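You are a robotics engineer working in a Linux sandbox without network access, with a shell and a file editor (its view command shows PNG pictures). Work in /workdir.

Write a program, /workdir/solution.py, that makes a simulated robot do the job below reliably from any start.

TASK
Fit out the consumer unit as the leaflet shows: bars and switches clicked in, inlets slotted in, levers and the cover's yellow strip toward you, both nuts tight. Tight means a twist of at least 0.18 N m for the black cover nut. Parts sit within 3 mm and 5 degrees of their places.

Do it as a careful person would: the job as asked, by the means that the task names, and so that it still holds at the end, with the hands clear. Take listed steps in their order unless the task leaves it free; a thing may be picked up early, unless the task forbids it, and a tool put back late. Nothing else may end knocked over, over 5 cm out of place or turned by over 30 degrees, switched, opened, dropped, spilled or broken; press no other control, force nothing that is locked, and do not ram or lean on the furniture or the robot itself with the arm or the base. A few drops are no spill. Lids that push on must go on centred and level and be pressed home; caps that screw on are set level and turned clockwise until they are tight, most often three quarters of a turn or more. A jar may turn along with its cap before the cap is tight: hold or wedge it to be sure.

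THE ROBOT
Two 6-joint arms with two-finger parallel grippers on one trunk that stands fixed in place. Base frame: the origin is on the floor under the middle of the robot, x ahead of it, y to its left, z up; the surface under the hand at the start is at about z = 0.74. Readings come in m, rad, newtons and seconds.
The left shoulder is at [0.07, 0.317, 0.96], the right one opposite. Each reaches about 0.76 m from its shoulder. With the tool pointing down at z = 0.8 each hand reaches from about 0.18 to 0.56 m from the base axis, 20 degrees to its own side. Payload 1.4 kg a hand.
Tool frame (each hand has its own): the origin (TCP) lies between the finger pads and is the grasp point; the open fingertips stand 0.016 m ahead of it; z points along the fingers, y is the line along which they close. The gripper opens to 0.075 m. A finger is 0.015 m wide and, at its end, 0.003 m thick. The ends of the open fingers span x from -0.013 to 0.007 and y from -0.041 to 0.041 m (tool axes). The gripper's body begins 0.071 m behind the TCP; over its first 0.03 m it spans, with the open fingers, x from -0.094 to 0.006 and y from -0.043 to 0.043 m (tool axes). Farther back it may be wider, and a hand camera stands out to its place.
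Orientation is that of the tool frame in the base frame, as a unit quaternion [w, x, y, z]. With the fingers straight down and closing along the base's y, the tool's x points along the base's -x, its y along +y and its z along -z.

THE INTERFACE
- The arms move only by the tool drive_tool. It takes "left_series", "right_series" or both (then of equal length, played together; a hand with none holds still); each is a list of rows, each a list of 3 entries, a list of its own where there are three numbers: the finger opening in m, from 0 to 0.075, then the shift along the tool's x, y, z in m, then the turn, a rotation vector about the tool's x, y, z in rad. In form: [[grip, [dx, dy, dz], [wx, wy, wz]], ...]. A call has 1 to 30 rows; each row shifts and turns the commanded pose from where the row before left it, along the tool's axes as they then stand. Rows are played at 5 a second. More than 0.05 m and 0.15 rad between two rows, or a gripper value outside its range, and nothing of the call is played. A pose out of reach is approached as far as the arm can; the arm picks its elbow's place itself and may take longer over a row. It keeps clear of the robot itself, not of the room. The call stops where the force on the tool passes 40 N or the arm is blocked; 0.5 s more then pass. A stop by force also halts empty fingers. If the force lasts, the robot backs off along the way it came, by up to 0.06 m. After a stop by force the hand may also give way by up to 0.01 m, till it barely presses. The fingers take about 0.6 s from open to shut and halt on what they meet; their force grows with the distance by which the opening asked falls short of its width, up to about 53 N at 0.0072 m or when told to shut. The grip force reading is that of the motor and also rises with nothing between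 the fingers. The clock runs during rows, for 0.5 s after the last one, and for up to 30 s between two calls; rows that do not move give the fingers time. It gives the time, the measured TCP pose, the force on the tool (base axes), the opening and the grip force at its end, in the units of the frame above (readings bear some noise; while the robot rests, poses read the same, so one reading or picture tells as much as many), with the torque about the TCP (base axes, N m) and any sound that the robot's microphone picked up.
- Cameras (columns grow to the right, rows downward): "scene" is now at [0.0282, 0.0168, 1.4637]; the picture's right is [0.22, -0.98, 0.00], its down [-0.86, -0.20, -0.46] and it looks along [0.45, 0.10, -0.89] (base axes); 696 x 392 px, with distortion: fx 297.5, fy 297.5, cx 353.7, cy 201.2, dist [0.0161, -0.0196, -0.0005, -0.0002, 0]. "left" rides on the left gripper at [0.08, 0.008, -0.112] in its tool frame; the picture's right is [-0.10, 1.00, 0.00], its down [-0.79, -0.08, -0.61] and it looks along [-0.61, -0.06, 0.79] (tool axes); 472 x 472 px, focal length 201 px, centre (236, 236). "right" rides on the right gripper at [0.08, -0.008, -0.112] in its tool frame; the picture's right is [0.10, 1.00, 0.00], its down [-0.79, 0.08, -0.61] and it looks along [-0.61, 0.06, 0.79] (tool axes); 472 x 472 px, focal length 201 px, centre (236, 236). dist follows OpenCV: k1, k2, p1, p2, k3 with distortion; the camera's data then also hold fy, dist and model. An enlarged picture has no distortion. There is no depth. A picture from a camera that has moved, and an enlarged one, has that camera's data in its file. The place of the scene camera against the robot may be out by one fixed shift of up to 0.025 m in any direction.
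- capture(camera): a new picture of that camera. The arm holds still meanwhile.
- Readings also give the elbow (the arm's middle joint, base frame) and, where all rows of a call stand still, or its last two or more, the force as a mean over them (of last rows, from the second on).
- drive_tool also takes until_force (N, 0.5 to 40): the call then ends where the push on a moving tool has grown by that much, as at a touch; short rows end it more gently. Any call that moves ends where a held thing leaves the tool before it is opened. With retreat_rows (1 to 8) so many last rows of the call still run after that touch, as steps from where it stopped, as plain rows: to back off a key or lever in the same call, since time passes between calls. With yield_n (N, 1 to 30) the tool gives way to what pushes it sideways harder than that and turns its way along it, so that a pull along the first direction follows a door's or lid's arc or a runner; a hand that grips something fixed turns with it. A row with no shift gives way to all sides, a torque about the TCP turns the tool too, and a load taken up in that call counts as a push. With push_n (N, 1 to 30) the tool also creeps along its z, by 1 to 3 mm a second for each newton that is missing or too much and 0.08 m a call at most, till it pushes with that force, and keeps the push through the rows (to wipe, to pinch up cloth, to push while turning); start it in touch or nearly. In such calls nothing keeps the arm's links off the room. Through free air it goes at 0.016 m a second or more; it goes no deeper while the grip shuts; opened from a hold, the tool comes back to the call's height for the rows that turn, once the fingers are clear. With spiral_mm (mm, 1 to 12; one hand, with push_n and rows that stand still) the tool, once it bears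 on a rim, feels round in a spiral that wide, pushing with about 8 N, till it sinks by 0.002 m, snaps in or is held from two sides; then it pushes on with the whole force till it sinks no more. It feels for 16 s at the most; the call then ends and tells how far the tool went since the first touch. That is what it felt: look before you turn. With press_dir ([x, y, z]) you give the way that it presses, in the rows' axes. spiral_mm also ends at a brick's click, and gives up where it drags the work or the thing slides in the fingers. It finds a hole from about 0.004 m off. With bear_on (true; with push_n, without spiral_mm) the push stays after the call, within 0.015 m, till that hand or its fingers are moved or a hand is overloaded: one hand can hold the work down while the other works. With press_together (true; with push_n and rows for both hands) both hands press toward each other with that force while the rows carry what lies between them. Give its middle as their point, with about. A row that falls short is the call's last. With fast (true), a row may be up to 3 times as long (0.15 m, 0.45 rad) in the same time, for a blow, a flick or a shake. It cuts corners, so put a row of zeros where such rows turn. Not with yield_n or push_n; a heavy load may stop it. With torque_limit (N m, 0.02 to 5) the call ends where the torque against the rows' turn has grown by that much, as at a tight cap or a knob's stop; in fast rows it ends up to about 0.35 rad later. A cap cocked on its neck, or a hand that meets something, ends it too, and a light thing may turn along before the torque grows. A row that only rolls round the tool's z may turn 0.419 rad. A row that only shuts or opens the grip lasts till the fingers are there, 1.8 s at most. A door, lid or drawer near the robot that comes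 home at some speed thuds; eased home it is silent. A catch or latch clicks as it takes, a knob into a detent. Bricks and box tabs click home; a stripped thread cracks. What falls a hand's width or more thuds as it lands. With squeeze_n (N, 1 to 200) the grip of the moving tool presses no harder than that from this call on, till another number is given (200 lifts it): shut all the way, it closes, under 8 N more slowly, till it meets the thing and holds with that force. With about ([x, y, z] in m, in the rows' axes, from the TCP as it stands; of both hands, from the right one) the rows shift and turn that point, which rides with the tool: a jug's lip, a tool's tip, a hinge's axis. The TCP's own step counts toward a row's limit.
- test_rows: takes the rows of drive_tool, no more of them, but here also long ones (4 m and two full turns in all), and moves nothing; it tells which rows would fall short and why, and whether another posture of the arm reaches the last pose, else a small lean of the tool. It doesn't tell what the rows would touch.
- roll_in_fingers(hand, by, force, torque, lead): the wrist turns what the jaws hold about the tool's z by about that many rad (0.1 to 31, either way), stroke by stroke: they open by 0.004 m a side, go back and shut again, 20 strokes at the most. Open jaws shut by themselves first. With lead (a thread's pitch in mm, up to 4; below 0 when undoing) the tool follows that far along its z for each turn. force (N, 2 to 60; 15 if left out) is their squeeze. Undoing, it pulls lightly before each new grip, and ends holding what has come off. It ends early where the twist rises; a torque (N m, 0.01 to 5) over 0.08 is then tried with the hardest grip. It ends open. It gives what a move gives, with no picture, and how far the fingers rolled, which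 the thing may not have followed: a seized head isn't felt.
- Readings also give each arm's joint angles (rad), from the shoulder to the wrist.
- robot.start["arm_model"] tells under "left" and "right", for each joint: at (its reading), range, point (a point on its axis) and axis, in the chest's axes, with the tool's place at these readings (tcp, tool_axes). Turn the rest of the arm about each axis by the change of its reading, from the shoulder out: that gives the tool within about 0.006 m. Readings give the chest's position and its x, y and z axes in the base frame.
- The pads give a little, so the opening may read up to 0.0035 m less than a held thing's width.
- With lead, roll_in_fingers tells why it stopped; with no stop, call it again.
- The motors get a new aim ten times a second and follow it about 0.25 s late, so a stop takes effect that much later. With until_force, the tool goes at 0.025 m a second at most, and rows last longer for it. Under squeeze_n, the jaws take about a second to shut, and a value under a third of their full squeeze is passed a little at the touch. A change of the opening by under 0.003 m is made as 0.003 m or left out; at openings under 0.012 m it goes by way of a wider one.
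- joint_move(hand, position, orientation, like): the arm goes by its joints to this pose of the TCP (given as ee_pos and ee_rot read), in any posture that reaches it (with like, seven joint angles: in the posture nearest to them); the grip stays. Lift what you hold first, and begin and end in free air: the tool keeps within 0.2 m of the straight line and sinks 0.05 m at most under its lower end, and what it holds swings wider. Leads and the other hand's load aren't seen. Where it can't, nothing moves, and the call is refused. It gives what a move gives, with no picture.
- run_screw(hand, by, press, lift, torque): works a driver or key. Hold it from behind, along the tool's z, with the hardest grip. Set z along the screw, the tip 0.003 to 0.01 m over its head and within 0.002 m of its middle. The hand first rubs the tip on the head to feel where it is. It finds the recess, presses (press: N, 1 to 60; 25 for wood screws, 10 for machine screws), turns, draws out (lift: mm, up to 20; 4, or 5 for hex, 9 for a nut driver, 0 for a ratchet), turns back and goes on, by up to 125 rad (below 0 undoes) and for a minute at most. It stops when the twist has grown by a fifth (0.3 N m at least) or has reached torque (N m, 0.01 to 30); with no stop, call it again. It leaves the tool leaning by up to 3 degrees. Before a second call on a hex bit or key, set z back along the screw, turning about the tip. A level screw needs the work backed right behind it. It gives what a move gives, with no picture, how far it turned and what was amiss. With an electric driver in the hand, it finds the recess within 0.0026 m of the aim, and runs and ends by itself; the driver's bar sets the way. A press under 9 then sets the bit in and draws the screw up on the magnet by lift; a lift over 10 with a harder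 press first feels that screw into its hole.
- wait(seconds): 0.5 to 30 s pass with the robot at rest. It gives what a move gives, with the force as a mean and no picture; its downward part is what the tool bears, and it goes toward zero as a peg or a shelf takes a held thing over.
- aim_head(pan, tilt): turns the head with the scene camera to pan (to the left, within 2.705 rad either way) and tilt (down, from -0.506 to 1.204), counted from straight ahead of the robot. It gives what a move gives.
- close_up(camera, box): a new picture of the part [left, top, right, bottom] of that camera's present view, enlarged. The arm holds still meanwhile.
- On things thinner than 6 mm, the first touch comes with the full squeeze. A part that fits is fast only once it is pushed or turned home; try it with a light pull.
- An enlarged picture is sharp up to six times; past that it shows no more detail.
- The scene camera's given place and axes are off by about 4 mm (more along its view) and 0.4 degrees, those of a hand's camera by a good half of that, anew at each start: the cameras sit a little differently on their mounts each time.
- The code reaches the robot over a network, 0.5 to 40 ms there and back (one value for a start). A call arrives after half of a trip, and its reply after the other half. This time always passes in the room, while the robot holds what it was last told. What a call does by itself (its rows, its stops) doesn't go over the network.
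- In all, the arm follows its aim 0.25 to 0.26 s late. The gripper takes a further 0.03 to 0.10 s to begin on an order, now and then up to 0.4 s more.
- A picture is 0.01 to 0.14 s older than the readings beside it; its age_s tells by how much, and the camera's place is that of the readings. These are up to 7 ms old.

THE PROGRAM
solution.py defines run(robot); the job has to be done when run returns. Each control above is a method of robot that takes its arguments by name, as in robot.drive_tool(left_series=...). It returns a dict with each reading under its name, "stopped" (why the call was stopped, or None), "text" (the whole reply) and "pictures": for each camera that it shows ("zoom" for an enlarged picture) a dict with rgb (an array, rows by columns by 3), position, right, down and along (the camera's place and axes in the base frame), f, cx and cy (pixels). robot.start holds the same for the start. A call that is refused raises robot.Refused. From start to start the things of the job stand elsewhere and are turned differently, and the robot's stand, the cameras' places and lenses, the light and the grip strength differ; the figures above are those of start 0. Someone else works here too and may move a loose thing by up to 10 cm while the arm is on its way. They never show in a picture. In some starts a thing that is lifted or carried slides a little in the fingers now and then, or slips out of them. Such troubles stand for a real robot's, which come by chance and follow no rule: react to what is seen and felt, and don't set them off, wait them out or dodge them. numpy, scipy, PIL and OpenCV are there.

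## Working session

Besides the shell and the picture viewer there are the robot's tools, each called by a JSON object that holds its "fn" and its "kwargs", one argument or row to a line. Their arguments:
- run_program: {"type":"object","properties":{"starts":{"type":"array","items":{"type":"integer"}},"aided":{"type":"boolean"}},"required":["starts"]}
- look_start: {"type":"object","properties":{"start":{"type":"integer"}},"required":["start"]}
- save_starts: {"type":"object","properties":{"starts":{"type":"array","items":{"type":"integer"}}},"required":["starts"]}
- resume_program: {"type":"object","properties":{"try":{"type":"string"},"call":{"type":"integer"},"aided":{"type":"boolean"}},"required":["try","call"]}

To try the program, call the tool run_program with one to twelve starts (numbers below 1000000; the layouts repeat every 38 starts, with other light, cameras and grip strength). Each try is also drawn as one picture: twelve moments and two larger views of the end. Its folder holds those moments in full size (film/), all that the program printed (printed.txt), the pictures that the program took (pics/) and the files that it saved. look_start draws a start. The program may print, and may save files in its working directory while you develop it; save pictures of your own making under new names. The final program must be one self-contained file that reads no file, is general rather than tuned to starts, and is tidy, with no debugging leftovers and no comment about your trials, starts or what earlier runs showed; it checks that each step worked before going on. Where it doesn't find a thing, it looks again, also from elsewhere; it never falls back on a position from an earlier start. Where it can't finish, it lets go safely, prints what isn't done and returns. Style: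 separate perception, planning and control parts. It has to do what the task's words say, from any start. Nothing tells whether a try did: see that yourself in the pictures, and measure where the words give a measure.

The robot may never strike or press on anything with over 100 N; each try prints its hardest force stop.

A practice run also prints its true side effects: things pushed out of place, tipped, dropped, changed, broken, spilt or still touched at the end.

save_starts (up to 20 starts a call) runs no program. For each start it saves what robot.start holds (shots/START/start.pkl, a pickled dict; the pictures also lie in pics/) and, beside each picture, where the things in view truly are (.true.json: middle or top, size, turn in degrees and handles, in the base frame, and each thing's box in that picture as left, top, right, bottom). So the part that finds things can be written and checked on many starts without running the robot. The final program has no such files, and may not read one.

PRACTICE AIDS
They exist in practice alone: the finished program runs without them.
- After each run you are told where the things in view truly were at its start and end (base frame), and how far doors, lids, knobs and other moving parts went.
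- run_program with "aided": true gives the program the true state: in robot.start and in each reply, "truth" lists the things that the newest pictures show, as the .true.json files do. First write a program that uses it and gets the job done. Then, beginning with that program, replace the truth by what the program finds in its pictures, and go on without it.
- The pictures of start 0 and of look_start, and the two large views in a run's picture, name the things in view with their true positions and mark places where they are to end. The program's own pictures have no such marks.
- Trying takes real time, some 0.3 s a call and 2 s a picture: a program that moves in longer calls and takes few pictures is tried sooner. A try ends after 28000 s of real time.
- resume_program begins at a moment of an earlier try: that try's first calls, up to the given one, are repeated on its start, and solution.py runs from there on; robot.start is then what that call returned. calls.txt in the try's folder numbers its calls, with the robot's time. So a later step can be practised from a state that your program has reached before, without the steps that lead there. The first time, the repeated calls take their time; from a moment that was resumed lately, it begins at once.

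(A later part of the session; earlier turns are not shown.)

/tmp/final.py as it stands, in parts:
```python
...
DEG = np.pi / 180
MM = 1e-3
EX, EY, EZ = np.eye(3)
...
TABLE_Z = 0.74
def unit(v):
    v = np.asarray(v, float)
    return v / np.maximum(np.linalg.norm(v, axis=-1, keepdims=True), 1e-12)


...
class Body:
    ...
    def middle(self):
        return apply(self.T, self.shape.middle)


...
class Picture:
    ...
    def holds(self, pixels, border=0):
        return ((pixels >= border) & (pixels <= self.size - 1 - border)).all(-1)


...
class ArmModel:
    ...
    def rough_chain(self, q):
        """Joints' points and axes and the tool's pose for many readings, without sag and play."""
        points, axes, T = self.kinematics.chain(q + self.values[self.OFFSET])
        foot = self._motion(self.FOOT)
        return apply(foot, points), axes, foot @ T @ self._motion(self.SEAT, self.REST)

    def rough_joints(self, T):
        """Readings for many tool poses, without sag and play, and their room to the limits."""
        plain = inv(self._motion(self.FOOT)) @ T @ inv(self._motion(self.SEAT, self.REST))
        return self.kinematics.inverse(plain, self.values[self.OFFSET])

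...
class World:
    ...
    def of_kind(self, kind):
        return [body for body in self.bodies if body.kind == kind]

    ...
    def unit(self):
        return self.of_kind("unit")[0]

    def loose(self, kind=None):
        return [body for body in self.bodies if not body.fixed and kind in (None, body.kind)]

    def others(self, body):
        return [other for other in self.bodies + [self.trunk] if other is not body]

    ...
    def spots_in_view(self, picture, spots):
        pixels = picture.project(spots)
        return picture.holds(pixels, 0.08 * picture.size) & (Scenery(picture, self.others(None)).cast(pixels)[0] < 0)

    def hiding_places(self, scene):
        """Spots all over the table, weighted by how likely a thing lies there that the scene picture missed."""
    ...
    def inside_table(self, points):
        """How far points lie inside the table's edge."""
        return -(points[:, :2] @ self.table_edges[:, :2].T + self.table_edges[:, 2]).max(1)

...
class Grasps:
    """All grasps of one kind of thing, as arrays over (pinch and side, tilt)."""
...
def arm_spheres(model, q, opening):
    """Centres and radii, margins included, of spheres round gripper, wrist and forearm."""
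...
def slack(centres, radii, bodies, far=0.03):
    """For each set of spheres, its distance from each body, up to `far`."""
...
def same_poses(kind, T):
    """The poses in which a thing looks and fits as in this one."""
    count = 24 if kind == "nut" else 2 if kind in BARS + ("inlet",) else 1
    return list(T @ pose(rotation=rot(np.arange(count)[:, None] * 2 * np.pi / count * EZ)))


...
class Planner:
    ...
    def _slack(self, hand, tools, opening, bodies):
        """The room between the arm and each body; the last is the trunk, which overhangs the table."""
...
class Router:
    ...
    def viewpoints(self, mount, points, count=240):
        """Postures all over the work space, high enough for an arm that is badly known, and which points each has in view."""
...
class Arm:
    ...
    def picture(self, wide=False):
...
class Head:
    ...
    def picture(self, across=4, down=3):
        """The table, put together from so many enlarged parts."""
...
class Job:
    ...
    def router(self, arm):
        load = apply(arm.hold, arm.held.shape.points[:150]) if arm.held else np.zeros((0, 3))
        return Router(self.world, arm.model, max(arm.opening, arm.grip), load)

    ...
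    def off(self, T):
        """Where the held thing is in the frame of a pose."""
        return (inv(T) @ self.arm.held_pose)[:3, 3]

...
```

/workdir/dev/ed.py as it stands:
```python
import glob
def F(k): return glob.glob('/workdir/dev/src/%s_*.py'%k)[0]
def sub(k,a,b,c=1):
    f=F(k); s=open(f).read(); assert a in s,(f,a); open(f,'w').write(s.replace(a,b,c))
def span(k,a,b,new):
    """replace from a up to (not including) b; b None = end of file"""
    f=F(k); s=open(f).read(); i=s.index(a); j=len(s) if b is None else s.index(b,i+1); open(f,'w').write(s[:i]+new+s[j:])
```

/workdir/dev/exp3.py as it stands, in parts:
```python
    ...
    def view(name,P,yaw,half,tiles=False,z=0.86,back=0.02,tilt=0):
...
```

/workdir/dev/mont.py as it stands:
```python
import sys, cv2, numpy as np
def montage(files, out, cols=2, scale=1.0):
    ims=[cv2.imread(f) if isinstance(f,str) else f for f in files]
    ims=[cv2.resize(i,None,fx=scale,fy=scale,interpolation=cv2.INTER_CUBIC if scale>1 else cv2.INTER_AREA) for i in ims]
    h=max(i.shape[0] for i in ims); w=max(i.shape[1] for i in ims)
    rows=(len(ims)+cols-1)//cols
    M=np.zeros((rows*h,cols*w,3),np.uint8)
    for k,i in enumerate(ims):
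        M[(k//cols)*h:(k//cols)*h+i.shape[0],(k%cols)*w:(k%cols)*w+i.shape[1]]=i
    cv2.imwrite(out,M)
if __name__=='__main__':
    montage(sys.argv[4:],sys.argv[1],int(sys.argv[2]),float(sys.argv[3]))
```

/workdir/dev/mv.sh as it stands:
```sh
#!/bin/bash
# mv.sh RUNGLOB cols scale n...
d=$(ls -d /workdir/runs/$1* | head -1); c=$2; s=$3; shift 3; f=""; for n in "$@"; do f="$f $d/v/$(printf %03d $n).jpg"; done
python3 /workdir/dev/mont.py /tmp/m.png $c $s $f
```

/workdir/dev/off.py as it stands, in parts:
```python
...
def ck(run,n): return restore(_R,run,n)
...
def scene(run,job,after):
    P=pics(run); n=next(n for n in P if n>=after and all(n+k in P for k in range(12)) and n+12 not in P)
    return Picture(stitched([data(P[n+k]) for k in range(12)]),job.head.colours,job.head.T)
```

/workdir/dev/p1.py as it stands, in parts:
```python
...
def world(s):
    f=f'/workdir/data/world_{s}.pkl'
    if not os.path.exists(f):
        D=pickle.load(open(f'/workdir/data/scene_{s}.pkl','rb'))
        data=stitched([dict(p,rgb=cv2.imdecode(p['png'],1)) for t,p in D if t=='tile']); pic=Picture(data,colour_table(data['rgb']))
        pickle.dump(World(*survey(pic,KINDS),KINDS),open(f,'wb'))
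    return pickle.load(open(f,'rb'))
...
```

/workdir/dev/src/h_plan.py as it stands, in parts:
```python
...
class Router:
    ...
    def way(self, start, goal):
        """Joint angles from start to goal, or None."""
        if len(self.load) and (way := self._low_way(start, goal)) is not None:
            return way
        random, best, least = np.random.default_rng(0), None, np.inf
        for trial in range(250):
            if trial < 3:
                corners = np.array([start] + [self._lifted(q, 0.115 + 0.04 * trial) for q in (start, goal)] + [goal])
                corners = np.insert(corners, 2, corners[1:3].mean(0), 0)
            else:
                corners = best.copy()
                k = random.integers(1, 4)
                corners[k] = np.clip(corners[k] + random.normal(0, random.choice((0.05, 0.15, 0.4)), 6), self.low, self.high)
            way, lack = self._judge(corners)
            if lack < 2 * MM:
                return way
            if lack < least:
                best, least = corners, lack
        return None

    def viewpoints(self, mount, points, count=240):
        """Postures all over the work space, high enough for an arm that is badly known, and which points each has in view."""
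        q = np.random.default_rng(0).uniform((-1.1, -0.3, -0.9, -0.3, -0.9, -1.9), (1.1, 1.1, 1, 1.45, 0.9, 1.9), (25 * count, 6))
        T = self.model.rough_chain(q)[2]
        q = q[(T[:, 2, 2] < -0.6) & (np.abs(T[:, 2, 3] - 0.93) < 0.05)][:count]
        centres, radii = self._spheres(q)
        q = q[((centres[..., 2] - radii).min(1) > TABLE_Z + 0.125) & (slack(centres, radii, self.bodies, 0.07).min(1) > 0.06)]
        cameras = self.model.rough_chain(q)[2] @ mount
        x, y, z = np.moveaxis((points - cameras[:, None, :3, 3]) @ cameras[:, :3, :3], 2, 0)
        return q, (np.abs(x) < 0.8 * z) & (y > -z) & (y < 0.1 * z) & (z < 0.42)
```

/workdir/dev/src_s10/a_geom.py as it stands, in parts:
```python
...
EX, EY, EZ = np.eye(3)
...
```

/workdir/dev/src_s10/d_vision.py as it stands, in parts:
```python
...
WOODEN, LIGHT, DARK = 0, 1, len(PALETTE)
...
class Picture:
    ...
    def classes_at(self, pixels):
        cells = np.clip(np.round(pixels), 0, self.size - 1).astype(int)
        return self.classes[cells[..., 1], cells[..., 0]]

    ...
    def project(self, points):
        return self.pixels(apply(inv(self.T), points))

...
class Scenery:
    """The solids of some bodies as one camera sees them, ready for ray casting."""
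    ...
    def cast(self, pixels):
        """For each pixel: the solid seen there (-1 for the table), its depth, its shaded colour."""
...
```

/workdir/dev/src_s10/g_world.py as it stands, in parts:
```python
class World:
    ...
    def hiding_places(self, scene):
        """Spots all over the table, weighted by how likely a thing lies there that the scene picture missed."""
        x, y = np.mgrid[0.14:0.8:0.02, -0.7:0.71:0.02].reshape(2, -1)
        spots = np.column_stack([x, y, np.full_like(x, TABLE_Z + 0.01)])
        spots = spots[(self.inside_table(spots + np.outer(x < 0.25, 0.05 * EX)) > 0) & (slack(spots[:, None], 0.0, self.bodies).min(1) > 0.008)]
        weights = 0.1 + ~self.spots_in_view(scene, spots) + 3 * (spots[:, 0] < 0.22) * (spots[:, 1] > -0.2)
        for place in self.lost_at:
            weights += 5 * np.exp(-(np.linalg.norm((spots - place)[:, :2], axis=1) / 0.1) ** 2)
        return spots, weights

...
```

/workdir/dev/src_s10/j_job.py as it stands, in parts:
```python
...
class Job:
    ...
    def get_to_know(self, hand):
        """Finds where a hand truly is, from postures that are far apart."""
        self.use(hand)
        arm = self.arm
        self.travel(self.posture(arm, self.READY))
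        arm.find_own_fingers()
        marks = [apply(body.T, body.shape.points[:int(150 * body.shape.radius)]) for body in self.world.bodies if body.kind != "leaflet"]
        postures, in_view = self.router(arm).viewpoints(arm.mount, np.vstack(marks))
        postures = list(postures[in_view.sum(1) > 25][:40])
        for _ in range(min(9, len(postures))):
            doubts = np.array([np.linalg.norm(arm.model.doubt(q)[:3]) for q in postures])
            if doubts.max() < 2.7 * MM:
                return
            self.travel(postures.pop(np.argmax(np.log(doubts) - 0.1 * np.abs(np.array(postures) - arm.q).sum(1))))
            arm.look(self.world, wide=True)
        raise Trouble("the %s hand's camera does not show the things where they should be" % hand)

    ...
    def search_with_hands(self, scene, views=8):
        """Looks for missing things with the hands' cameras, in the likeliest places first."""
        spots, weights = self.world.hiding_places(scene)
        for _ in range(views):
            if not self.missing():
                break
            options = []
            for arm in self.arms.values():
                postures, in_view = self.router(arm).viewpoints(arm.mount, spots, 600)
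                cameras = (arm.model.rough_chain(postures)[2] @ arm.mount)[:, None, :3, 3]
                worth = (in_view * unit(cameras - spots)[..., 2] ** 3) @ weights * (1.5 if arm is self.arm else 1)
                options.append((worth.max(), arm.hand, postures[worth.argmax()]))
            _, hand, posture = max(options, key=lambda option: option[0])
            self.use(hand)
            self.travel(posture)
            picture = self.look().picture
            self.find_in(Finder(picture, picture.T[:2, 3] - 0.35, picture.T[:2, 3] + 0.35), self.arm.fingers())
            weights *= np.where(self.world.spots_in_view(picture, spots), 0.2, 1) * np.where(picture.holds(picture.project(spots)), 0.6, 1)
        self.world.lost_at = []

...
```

View /tmp/m.png

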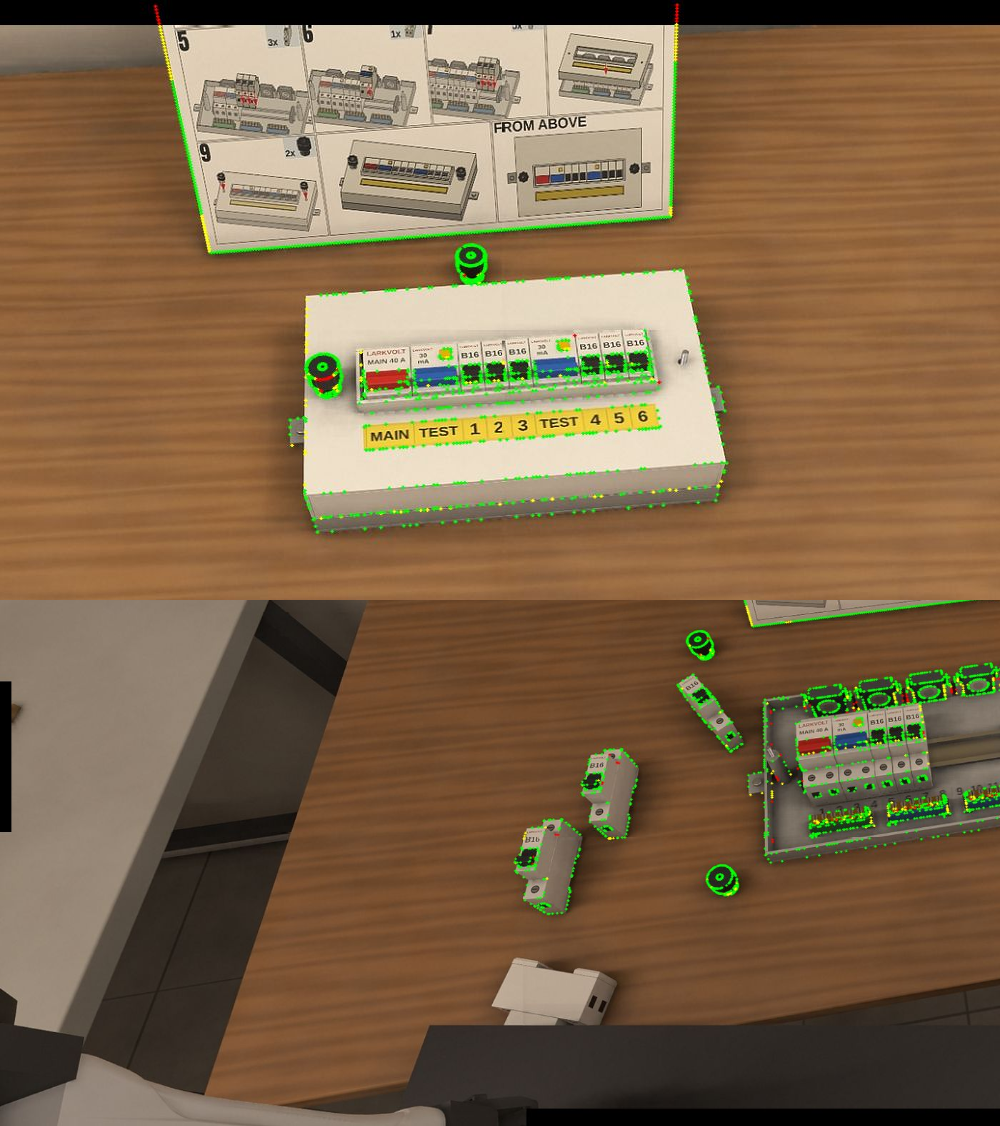

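```bash
cd /workdir/dev; cat > /tmp/a.py <<'EOF'
exec(open('/workdir/dev/off.py').read())
job,step=ck('044_start80',892)[:2]; P=job.planner; W=job.world; b=W.loose(step.kind)[0]; m=P.models['left']; o=W.others(b)
pts=[(0,y,z) for y in (0,2.5,5,8,16) for z in (23,28,31)]
g=Grasps('nut',lambda k:[(EX,24,pts,0,0)],1)
T=np.array(same_poses('nut',b.T))[:,None,None]@g.T
for p in range(len(pts)):
    t=T[:,2*p:2*p+2].reshape(-1,4,4); t=t[t[:,2,2]<-.2]; q,room=m.rough_joints(t); t=t[room>.07]
    gaps=P._slack('left',t,np.full(len(t),.036),o); i=gaps.min(1).argmax()
    c,r=arm_spheres(m,m.rough_joints(t[i:i+1])[0],np.array([.036])); s=slack(c[0][:,None],r[:,None],o).min(1); 
    print(pts[p],len(t),'gap %.1f'%(gaps[i].min()/MM),o[gaps[i].argmin()].kind,'tilt %.0f'%(np.arccos(-t[i,2,2])/DEG),s.argmin(),(c[0][s.argmin()][2]-TABLE_Z)/MM)
EOF
python3 /tmp/a.py; sed -n 1,290p src/e_detect.py
```

```text
(0, 0, 23) 324 gap -4.3 cover tilt 78 21 45.355320032360865
(0, 0, 28) 324 gap -7.1 cover tilt 78 21 50.35532003236109
(0, 0, 31) 326 gap -6.3 cover tilt 74 21 58.95984636831986
(0, 2.5, 23) 322 gap -3.8 cover tilt 78 21 45.35532003236098
(0, 2.5, 28) 323 gap -6.4 cover tilt 78 21 50.35532003236109
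(0, 2.5, 31) 325 gap -6.1 cover tilt 73 21 60.34074697652536
(0, 5, 23) 320 gap -3.4 cover tilt 78 21 45.355320032360865
(0, 5, 28) 323 gap -5.8 cover tilt 78 21 50.355320032360986
(0, 5, 31) 324 gap -6.0 cover tilt 76 21 56.17291786175227
(0, 8, 23) 320 gap -5.6 cover tilt 78 21 45.35532003236098
(0, 8, 28) 321 gap -6.7 cover tilt 58 3 62.11953240790336
(0, 8, 31) 322 gap -5.5 cover tilt 78 21 53.35532003236087
(0, 16, 23) 322 gap -6.7 cover tilt 78 21 45.35532003236098
(0, 16, 28) 323 gap -6.4 cover tilt 69 21 62.7708098942914
(0, 16, 31) 323 gap -3.7 cover tilt 69 21 65.77080989429129


# ======================================================================================
# Perception: finding things on the table
# ======================================================================================

USUAL_UPS = {"main switch": (EZ, EX, -EX), "leakage switch": (EZ, EX, -EX),
             "earth bar": (EZ, EY), "neutral bar": (EZ, EY), "leaflet": (rot(25 * DEG * EX) @ EZ,)}
FALLEN_UPS = {"main switch": (EY, -EY), "leakage switch": (EY, -EY), "breaker": (EX, -EX, EY, -EY),
              "earth bar": (EX,), "neutral bar": (EX,), "inlet": (EY,), "nut": (-EZ, unit((0, 1, 0.31)))}


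def stitched(tiles):
    """One picture's data from enlarged parts of the same view."""
    f = np.mean([t["f"] for t in tiles])
    low = np.min([-np.array([t["cx"], t["cy"]]) / t["f"] for t in tiles], 0)
    high = np.max([(np.array(t["rgb"].shape[1::-1]) - (t["cx"], t["cy"])) / t["f"] for t in tiles], 0)
    (width, height), (cx, cy) = ((high - low) * f).astype(int), -low * f
    rgb = np.zeros((height, width, 3), np.uint8)
    for t in tiles:
        k = f / t["f"]
        warp = np.array([[k, 0, cx - 0.5 - k * (t["cx"] + 1.5)], [0, k, cy - 0.5 - k * (t["cy"] + 1.5)]])
        padded = cv2.copyMakeBorder(t["rgb"], 2, 2, 2, 2, cv2.BORDER_REPLICATE)
        cv2.warpAffine(padded, warp, (width, height), rgb, cv2.INTER_LINEAR, cv2.BORDER_TRANSPARENT)
    return dict(tiles[0], rgb=rgb, f=f, cx=cx, cy=cy)


def coloured_like(picture, body, others, count=900):
    """How well a body's colours match the picture: the share, and a weighted area (cm2)."""
    pixels, step = picture.grid(apply(body.T, body.shape.corners), count)
    scenery = Scenery(picture, [body] + list(others))
    solid, depth, shade = scenery.cast(pixels)
    mine = (scenery.body[solid] == 0) & ~scenery.metal[solid]
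    due, seen = classify(scenery.colour)[solid[mine]], picture.classes_at(pixels[mine])
    plain = np.isin(due, (LIGHT, DARK))
    shaded = (shade[:, 0] < 0.9 * scenery.colour[solid, 0])[mine]  # a colour may not show on such a face
    match = np.where(due == seen, 1, np.where(plain, 0.4 * np.isin(seen, (LIGHT, DARK)), 0.7 * (shaded & (seen == DARK))))
    area = (100 * step * depth[mine] / picture.f) ** 2
    return match.sum() / (len(match) + 1), float((area * np.where(plain, 2 * match - 1, 4 * match - 1)).sum())


def interfere(a, b):
    """Whether two bodies would take up the same room."""
    for one, other in ((a, b), (b, a)):
        core = one.shape.middle + 0.7 * (one.shape.points[:60] - one.shape.middle)
        heights = other.shape.planes[..., :3] @ apply(inv(other.T) @ one.T, core).T - other.shape.planes[..., 3:]
        if (heights < 0).all(1).any(0).mean() > 0.15:
            return True
    return False


def near(body, others, margin=0.02):
    return [other for other in others if other is not body
            and np.linalg.norm(other.middle - body.middle) < other.shape.radius + body.shape.radius + margin]


def refit(picture, body, others, starts, freedom, turn_price=0):
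    """Fits a body anew from several starting poses, leaves it at the best one and gives its support."""
    before, best, most = body.T, body.T, 0
    for body.T in starts:
        support = Fit([picture], [body], [freedom()], others, (20, 10, 5, 3), 200).support()[0]
        support -= turn_price * max(gap(body.T, before)[1] - 3 * DEG, 0)
        if support > most + 0.02:
            best, most = body.T, support
        if most > 0.8:
            break
    body.T = best
    return most


def refit_resting(picture, body, others):
    steps = sorted(itertools.product((0, -1, 1, -2, 2), repeat=2), key=np.linalg.norm)
    starts = [shifted(body.T, (7 * MM * x, 7 * MM * y, 0)) for x, y in steps]
    return refit(picture, body, others, starts, lambda: sliding(body, 6 * MM, 10 * DEG))


def refit_held(picture, body, others, tool):
    """Fits a thing that may have slid between the pads or, less likely, swung there."""
    steps = sorted(itertools.product((0, -1, 1, -2), (0, -1, 1, -2, 2)), key=np.linalg.norm)
    pad, axes = apply(tool, PAD), tool[:3, :3]
    starts = [raised(turned(body.T, 12 * DEG * swing * axes[:, 1], pad), 6 * MM * rise) for rise, swing in steps]
    shift, turn = np.array([3, 1, 3]) * MM, np.array([1.5, 6, 1.5]) * DEG
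    return refit(picture, body, others, starts, lambda: Freedom([body], pad, shift, turn, axes), turn_price=0.8)


def refit_tumbled(picture, body, others):
    """Fits a thing that may lean on others, from ever more distant starting poses."""
    random = np.random.default_rng(0)
    starts = [shifted(turned(body.T, random.normal(0, 0.25 * s, 3), body.middle), random.normal((0, 0, 0.008 * s), 0.008 * s))
              for s in np.linspace(0, 1, 40)]
    return refit(picture, body, others, starts, lambda: Freedom([body], body.middle, 4 * MM, 10 * DEG))


def read_lever(picture, body, others):
    """Settles the side of a switch's lever and notes how red it is; the outline tells neither."""
    kinds = WIDE_SWITCHES if body.kind in WIDE_SWITCHES else [body.kind]
    poses = [body.T, body.T @ pose(rotation=rot(np.pi * EZ))]
    match = np.array([[coloured_like(picture, Body(kind, T), others, 5000)[1] for T in poses] for kind in kinds])
    body.T = poses[int(match[:, 1].max() > match[:, 0].max() + 0.03)]
    body.redness += match[0].max() - match[-1].max()


def sort_wide_switches(bodies):
    """Makes the reddest of the wide switches the main one."""
    wide = sorted((body for body in bodies if body.kind in WIDE_SWITCHES), key=lambda body: -body.redness)
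    for body, kind in zip(wide, sorted((body.kind for body in wide), key=WIDE_SWITCHES.index)):
        body.kind = kind


class Finder:
    """Searches a picture, laid flat on the table's plane, for the top views of things."""
    CELL = 1.25 * MM
    DIRECTIONS = 8

    def __init__(self, picture, low=(0.05, -0.9), high=(1.25, 0.9)):
        self.picture, self.low = picture, np.array(low)
        x, y = np.mgrid[low[0]:high[0]:self.CELL, low[1]:high[1]:self.CELL]
        pixels = picture.project(np.dstack([x, y, np.full_like(x, TABLE_Z)])).astype(np.float32)
        self.seen = picture.holds(pixels)
        self.classes = cv2.remap(picture.classes, pixels, None, cv2.INTER_NEAREST, borderValue=DARK)
        self.table = self._table_outline()
        self.on_table = cv2.fillConvexPoly(np.zeros_like(self.classes), self.table, 1)
        flat = cv2.GaussianBlur(np.log(sample(picture.image, pixels) + 12) @ CONTRAST.T.astype(np.float32), (0, 0), 0.6)
        dx, dy = (cv2.Sobel(flat, -1, *order, scale=0.25) for order in ((0, 1), (1, 0)))
        twice, strength = (dx + 1j * dy) ** 2 @ np.ones(3, np.complex64), (dx * dx + dy * dy).sum(2)
        self.direction = self._direction(np.angle(twice) / 2)
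        self.edge = (strength > 0.06 ** 2) & (cv2.dilate(self.classes, np.ones((3, 3))) != WOODEN)

    def _direction(self, angle):
        return np.round(angle / np.pi * self.DIRECTIONS).astype(int) % self.DIRECTIONS

    def _table_outline(self):
        wood = cv2.morphologyEx((self.classes == WOODEN).astype(np.uint8), cv2.MORPH_OPEN, np.ones((7, 7)))
        pieces = cv2.findContours(wood, cv2.RETR_EXTERNAL, cv2.CHAIN_APPROX_SIMPLE)[0]
        return cv2.convexHull(max(pieces, key=cv2.contourArea, default=np.zeros((1, 1, 2), np.int32)))

    @functools.cache
    def _marks(self, stride):
        """For each cell, bits for its colour class and for the directions of the edges near it."""
        marks = np.left_shift(1 << self.DIRECTIONS, self.classes.astype(np.uint16))
        disc = cv2.getStructuringElement(cv2.MORPH_ELLIPSE, (stride + 1 | 1,) * 2)
        for d in range(self.DIRECTIONS):
            marks |= cv2.dilate((self.edge & (self.direction == d)).astype(np.uint8), disc) << d
        return (marks * self.on_table).ravel()

    @staticmethod
    @functools.cache
    def _top_view(kind, up):
        """Points on a resting thing with their colour bits, and points on its edges with their normals' angles."""
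        body = Body(kind, resting(kind, up))
        view = {"rgb": np.zeros((400, 400, 3)), "f": 3 * 180 / body.shape.radius, "cx": 200, "cy": 200}
        above = Picture(view, None, pose((0, 0, TABLE_Z + 3), np.diag([1, -1, -1])))
        pixels, _ = above.grid(apply(body.T, body.shape.corners), 400)
        scenery = Scenery(above, [body])
        solid, depth, _ = scenery.cast(pixels)
        hits = np.random.default_rng(0).permutation(np.flatnonzero((solid >= 0) & (depth > 2.9)))[:40]
        faces = apply(above.T, above.rays(pixels[hits]) * depth[hits, None])
        bits = 1 << Finder.DIRECTIONS + classify(scenery.colour[solid[hits]]).astype(int)
        bits |= scenery.metal[solid[hits]] << Finder.DIRECTIONS + WOODEN
        faces[::4] = faces[::4] * (0.9, 0.9, 0) + (0, 0, TABLE_Z + 5 * MM)
        bits[::4] = 0xFE << Finder.DIRECTIONS
        outline = Outline(above, [body], most=600)
        outline.keep(outline.local[:, 2] > 2.9)
        beside = np.vstack([outline.pixels + side * 12 * outline.across for side in SIDES])
        bare = np.random.default_rng(0).permutation(np.flatnonzero(scenery.cast(beside)[0] < 0))[:24]
        around = apply(above.T, above.rays(beside[bare]) * np.tile(outline.local[:, 2], 2)[bare, None])
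        faces, bits = np.vstack([faces, around]), np.r_[bits, [1 << Finder.DIRECTIONS + WOODEN] * len(bare)]
        edges, along = apply(body.T, outline.points[:60]), outline.directions[:60] @ body.T[:3, :3].T
        return faces, bits.astype(np.uint16), edges, np.arctan2(along[:, 1], along[:, 0]) + np.pi / 2

    def guesses(self, kind, up, taken, count):
        """The best matching places of a thing that rests with this axis up, away from those taken."""
        faces, bits, edges, normals = self._top_view(kind, tuple(up))
        radius, eye = SHAPES[kind].radius, self.picture.T[:3, 3]
        stride = 7 if radius > 0.1 else 3 if radius > 0.05 else 2
        marks = self._marks(stride)
        room = cv2.erode(self.on_table, np.ones((9, 9)))
        room &= cv2.dilate((self.seen & (self.classes != WOODEN)).astype(np.uint8), np.ones((stride ** 2,) * 2))
        for body in taken:
            corners = apply(body.T, body.shape.corners)
            behind = self.picture.on_level(self.picture.project(corners), np.minimum(corners[..., 2:], TABLE_Z + 0.03))
            for hidden in (behind[..., 1::-1] - self.low[::-1]) / self.CELL:
                cv2.fillConvexPoly(room, cv2.convexHull(np.clip(hidden, -3000, 3000).astype(np.int32)), 0)
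        places = self.low + np.argwhere(room[::stride, ::stride]) * stride * self.CELL

        def cells(xy):
            return (np.round(xy / self.CELL) @ (self.classes.shape[1], 1)).astype(np.int32)

        points = np.vstack([faces, edges])
        spread = ((eye[2] - TABLE_Z) / np.maximum(eye[2] - points[:, 2], 0.02))[:, None]
        starts = cells(spread[:, None] * (places - eye[:2]))
        found = [np.zeros((0, 4))]
        for yaw in np.arange(0, 2 * np.pi, 1.2 * stride * self.CELL / radius):
            offsets = cells(spread * (points @ rot(yaw * EZ).T)[:, :2] + eye[:2] - self.low)[:, None]
            due = np.r_[bits, 1 << self._direction(normals + yaw - 0.12) | 1 << self._direction(normals + yaw + 0.12)]
            due = due.astype(np.uint16)[:, None]
            likely = np.flatnonzero((marks.take(starts[:10] + offsets[:10], mode="clip") & due[:10] > 0).sum(0) >= 5)
            hits = marks.take(starts[:, likely] + offsets, mode="clip") & due > 0
            score = (hits[:len(faces)].mean(0) + hits[len(faces):].mean(0)) / 2
            found.append(np.column_stack([score, places[likely], np.full(len(likely), yaw)])[score > 0.4])
        found, best = np.vstack(found), []
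        while len(found) and len(best) < count:
            _, x, y, yaw = found[found[:, 0].argmax()]
            best.append(Body(kind, resting(kind, up, x, y, yaw)))
            found = found[np.hypot(found[:, 1] - x, found[:, 2] - y) > 0.4 * radius]
        return best

    def find(self, kinds, known, thorough=False):
        """Bodies of the listed kinds, as far as the picture shows them beside those known."""
        wanted, found, options = list(kinds), [], []
        for kind in dict.fromkeys(wanted):
            for up in USUAL_UPS.get(kind, (EZ,)) + FALLEN_UPS.get(kind, ()) * thorough:
                options += self.guesses(kind, up, known, wanted.count(kind) + 3)
        options += [other for body in options * thorough for other in self._beside(body, 5 * MM)]
        worth = {body: self._worth(body, known, 0.45) for body in options}
        while worth and max(worth.values()) > 0:
            guess = max(worth, key=worth.get)
            del worth[guess]
            body = self.polished(guess, known + found) if guess.kind in wanted else None
            if body and not any(interfere(body, other) for other in near(body, known + found)):
                wanted.remove(body.kind)
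                found.append(body)
                for other in near(body, worth):
                    worth[other] = 0 if interfere(body, other) else self._worth(other, known + found, 0.45)
        for body in found:
            if body.kind in SWITCHES:
                read_lever(self.picture, body, near(body, known + found))
        return found + self.find(wanted, known + found, thorough) if found and wanted else found

    @staticmethod
    def _beside(body, distance):
        return [Body(body.kind, shifted(body.T, side * distance * axis)) for axis in body.T[:3, :3].T if abs(axis[2]) < 0.1 for side in SIDES]

    def polished(self, guess, known):
        """The best fit near a guess; rows of holes and screws also fit one step further on."""
        options = [guess] + self._beside(guess, 8 * MM)
        worth = [self._worth(body, known, 0.62) for body in options]
        return options[np.argmax(worth)] if max(worth) > 0 else None

    def _worth(self, body, known, least):
        others = near(body, known)
        fit = Fit([self.picture], [body], [sliding(body, 4 * MM, 8 * DEG)], others, reaches=(6, 3), most=150)
        share, area = coloured_like(self.picture, body, others, 400)
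        support, _ = fit.support()
        body.q = (round(support, 2), round(share, 2))
        return area * support ** 6 if support > least and share > 0.5 else 0

    def find_large(self, kind, known):
        """The one large thing of this kind, in a picture whose camera may be higher or lower than given."""
        options = []
        for guess in self.guesses(kind, USUAL_UPS.get(kind, (EZ,))[0], known, 3):
            for body in (guess, Body(kind, turned(guess.T, np.pi * EZ))):
                trial = copy.copy(self.picture)
                freedoms = [sliding(body, 0.01, 3 * DEG), Freedom([trial], body.middle, (0, 0, 0.015), 0, trial.T[:3, :3])]
                options.append((Fit([trial], [body], freedoms, known, (14, 7, 3), 120).support()[0], body))
        support, body = max(options, key=lambda option: option[0], default=(0, None))
        return [body] if support > 0.3 else []


def find_trunk(picture):
    """The robot's own plate in the frame of a scene picture, by its front and side edges."""
    high, steps = SHAPES["trunk"].corners[0].max(0), np.arange(-32, 33) * MM

    def edge(points, outward):
        colours = np.log(sample(picture.image, picture.project(points[:, None] + steps[:, None] * outward)) + 12)
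        change = np.minimum(np.linalg.norm(colours[:, 2:] - colours[:, :-2], axis=2), 0.3).mean(0)
        return steps[1:][np.argmax(change > 0.75 * change.max())]

    x = edge(np.linspace(high * (1, -0.9, 1), high * (1, 0.9, 1), 200), EX)
    y = edge(high + np.outer(x - np.linspace(0.003, 0.02, 20), EX), EY)
    return Body("trunk", pose((x, y, 0)))


def survey(picture, kinds):
    """The table's outline, the things on it and the trunk; sets the camera's height and tilt right on the way."""
    def settle(bodies, spread, reaches):
        camera = Freedom([picture], picture.T[:3, 3], (0, 0, 0.015), (0.3 * DEG, 0.3 * DEG, 0))
        Fit([picture], bodies, [camera] + [sliding(body, spread, 2 * DEG) for body in bodies], (), reaches, 150)

    finder, bodies = Finder(picture), []
    for kind in ("leaflet", "unit", "cover"):
        bodies += finder.find_large(kind, bodies)
    if bodies:
        settle(bodies, 0.02, (16, 8, 4))
        finder = Finder(picture)
        bodies = [finder.polished(body, []) or body for body in bodies]
        bodies += finder.find([kind for kind in kinds if kind != "cover"], bodies)
        sort_wide_switches(bodies)
        settle(bodies, 0.01, (3, 3))
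    return finder.low + finder.table[:, 0, ::-1] * finder.CELL, bodies, find_trunk(picture)
```

```bash
cd /workdir/dev; ./mv.sh 044_start72 5 0.32 14 16 18 20 22 24 26 28 205 207
```

```text
(no output)
```

View /tmp/m.png

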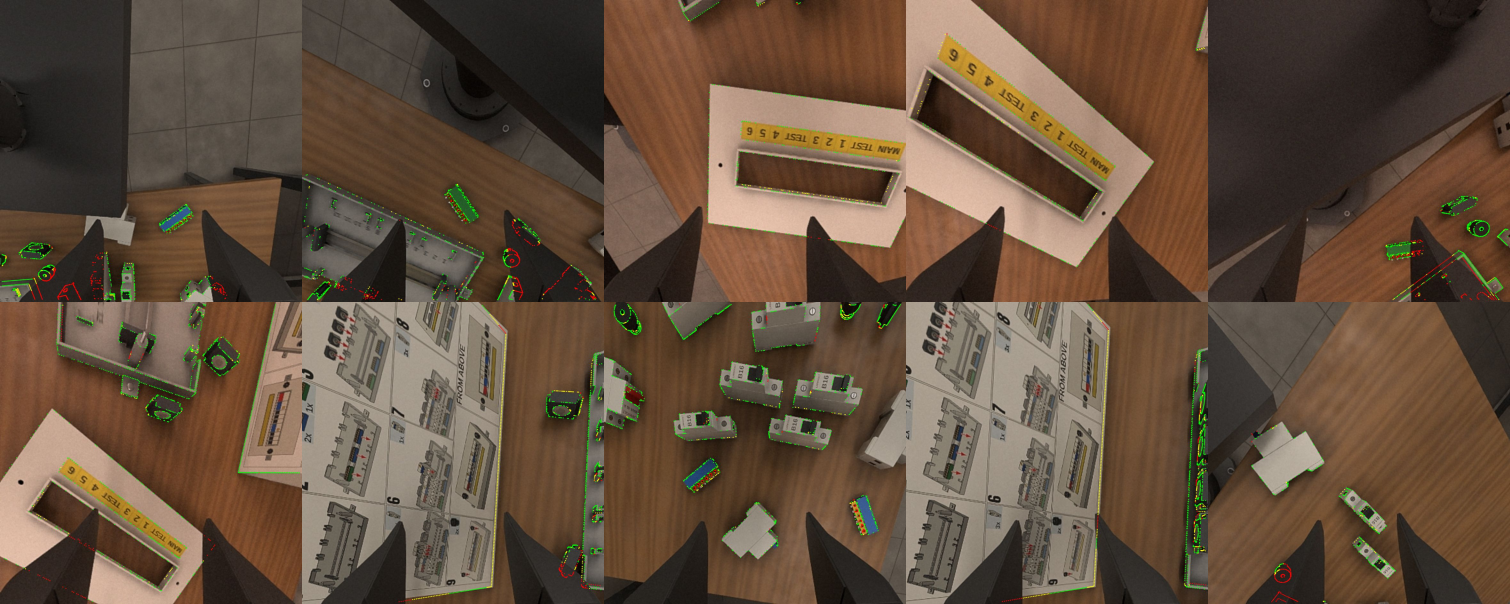

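```bash
cd /workdir/dev; grep -n "default_rng" src/*.py | cut -c1-170; sed -n 1,40p src/a_geom.py; cat > /tmp/e.py <<'EOF'
exec(open('/workdir/dev/ed.py').read())
sub('g','''        spots = spots[(self.inside_table(spots + np.outer(x < 0.25, 0.05 * EX)) > 0) & (slack(spots[:, None], 0.0, self.bodies).min(1) > 0.008)]
        weights = 0.1 + ~self.spots_in_view(scene, spots) + 3 * (spots[:, 0] < 0.22) * (spots[:, 1] > -0.2)
''','''        free = slack(spots[:, None] + np.outer((0, 0.02), EZ), 0.0, self.bodies).min(1) > 0.008
        free &= Scenery(scene, self.of_kind("leaflet") + [self.unit]).cast(scene.project(spots + 0.02 * EZ))[0] < 0
        spots = spots[free & (self.inside_table(spots + np.outer(x < 0.25, 0.05 * EX)) > 0.01)]
        in_view, bare = self.spots_in_view(scene, spots), scene.classes_at(scene.project(spots)) == WOODEN
        weights = np.where(in_view, 0.1, 1) + 15 * (in_view & ~bare & (self.inside_table(spots) > 0.005))
''')
sub('h','''        return q, (np.abs(x) < 0.8 * z) & (y > -z) & (y < 0.1 * z) & (z < 0.42)''',
'''        past_trunk = cameras[:, :1, 3] > 0.25
        return q, past_trunk & (np.abs(x) < 0.7 * z) & (y > -z) & (y < 0) & (z < 0.42)''')
EOF
python3 /tmp/e.py; grep -n "def classes_at" -A6 src/d_vision.py;  grep -n "def holds" -A4 src/d_vision.py
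```

```text
src/b_shapes.py:70:        order = np.random.default_rng(0).permutation(counts.sum())
src/e_detect.py:88:    random = np.random.default_rng(0)
src/e_detect.py:156:        hits = np.random.default_rng(0).permutation(np.flatnonzero((solid >= 0) & (depth > 2.9)))[:40]
src/e_detect.py:165:        bare = np.random.default_rng(0).permutation(np.flatnonzero(scenery.cast(beside)[0] < 0))[:24]
src/f_track.py:99:    random = np.random.default_rng(0)
src/h_plan.py:484:        random, best, least = np.random.default_rng(0), None, np.inf
src/h_plan.py:502:        q = np.random.default_rng(0).uniform((-1.1, -0.3, -0.9, -0.3, -0.9, -1.9), (1.1, 1.1, 1, 1.45, 0.9, 1.9), (25 * count, 6))
"""Fits out a consumer unit with two arms: bars, inlets, switches, cover and nuts.

The file has five parts: geometry, models of the things, perception, planning, control.
Poses are 4 x 4 matrices; lengths are in metres unless a model table says millimetres.
"""
import collections
import contextlib
import copy
import functools
import itertools

import cv2
import numpy as np
from scipy.spatial import ConvexHull
from scipy.spatial.transform import Rotation

# ======================================================================================
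# Geometry and arm kinematics
# ======================================================================================

DEG = np.pi / 180
MM = 1e-3
EX, EY, EZ = np.eye(3)
HANDS = ("left", "right")
TABLE_Z = 0.74


def unit(v):
    v = np.asarray(v, float)
    return v / np.maximum(np.linalg.norm(v, axis=-1, keepdims=True), 1e-12)


def rot(vector):
    return Rotation.from_rotvec(np.array(vector, float)).as_matrix()


def rotvec(matrix):
    return Rotation.from_matrix(matrix[..., :3, :3]).as_rotvec()


50:    def classes_at(self, pixels):
51-        cells = np.clip(np.round(pixels), 0, self.size - 1).astype(int)
52-        return self.classes[cells[..., 1], cells[..., 0]]
53-
54-    def grid(self, points, count):
55-        """About so many pixels, evenly spread over the part of the picture that holds these points."""
56-        pixels = np.clip(self.project(points).reshape(-1, 2), 0, self.size - 1)
75:    def holds(self, pixels, border=0):
76-        return ((pixels >= border) & (pixels <= self.size - 1 - border)).all(-1)
77-
78-
79-def camera_pose(data):
```

```bash
cd /workdir/dev; cat > /tmp/e.py <<'EOF'
exec(open('/workdir/dev/ed.py').read())
sub('h','''        past_trunk = cameras[:, :1, 3] > 0.25
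        return q, past_trunk & (np.abs(x) < 0.7 * z) & (y > -z) & (y < 0) & (z < 0.42)''',
'''        off_centre = np.maximum(np.abs(x / z) / 0.8, np.abs(y / z + 0.45) / 0.55)
        return q, np.maximum(1 - off_centre, 0) * (z > 0) * (z < 0.42)''')
sub('h','high enough for an arm that is badly known, and which points each has in view.','high enough for an arm that is badly known, and how well each shows each point.')
sub('h','q = np.random.default_rng(0).uniform(','q = RANDOM.uniform(')
sub('h','random, best, least = np.random.default_rng(0), None, np.inf','best, least = None, np.inf')
sub('h','k = random.integers','k = RANDOM.integers')
sub('h','random.normal(0, random.choice(','RANDOM.normal(0, RANDOM.choice(')
sub('a','TABLE_Z = 0.74\n','TABLE_Z = 0.74\nRANDOM = np.random.default_rng(0)\n')
sub('j','postures[in_view.sum(1) > 25]','postures[(in_view > 0).sum(1) > 25]')
sub('j','''                worth = (in_view * unit(cameras - spots)[..., 2] ** 3) @ weights * (1.5 if arm is self.arm else 1)
''','''                past_trunk = cameras[..., 0] > 0.25
                worth = (in_view * past_trunk * unit(cameras - spots)[..., 2] ** 3) @ weights * (1.5 if arm is self.arm else 1)
''')
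sub('j','''            weights *= np.where(self.world.spots_in_view(picture, spots), 0.2, 1) * np.where(picture.holds(picture.project(spots)), 0.6, 1)
''','''            weights[picture.holds(picture.project(spots))] *= 0.6
            weights[self.world.spots_in_view(picture, spots)] *= 0.3
''')
EOF
python3 /tmp/e.py; cat > t12.py <<'EOF'
exec(open('/workdir/dev/off.py').read())
ims=[]
for run in sys.argv[1:]:
    job,step=ck(run,min(int(f[:-4]) for f in os.listdir('/workdir/runs/%s/ck'%run)))[:2]; W=job.world
    pic=scene(run,job,0); W.bodies=[b for b in W.bodies if b.middle[0]>.215]
    spots,w=W.hiding_places(pic); im=np.ascontiguousarray(pic.rgb[:,:,::-1])
    for p,x in zip(pic.project(spots),w): cv2.circle(im,tuple(int(v) for v in p),int(2+2*np.sqrt(x)),(0,0,255) if x>2 else (0,255,0),-1)
    arm=job.arms['left']
    for k in range(4):
        q,v=job.router(arm).viewpoints(arm.mount,spots,600); c=(arm.model.rough_chain(q)[2]@arm.mount)[:,None,:3,3]
        worth=(v*(c[...,0]>.25)*unit(c-spots)[...,2]**3)@w; i=worth.argmax(); print(run,len(q),c[i,0]/MM,(v[i]@spots/v[i].sum())/MM,'%.1f of %.0f'%(worth[i],w.sum())); w[v[i]>.1]*=.18
    ims.append(cv2.resize(im,(1400,540)))
cv2.imwrite('/tmp/m.png',np.vstack(ims))
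EOF
python3 t12.py 044_start72 043_start65
```

```text
044_start72 422 [ 316.5  428.2 1033.8] [217.7 457.0 750.0] 187.1 of 523
044_start72 425 [ 278.8  272.0 1060.9] [234.5 441.2 750.0] 31.0 of 232
044_start72 418 [ 439.2  339.4 1116.2] [540.3 529.8 750.0] 15.2 of 172
044_start72 398 [ 259.6  243.9 1058.4] [209.7 205.1 750.0] 9.0 of 129
043_start65 433 [ 257.4  531.8 1094.4] [218.0 526.5 750.0] 50.6 of 393
043_start65 399 [ 318.5  179.1 1044.9] [194.9  63.1 750.0] 44.6 of 295
043_start65 409 [ 445.6  574.0 1067.0] [583.4 501.0 750.0] 20.8 of 208
043_start65 407 [ 274.8  367.3 1056.7] [294.3 325.1 750.0] 11.6 of 166
```

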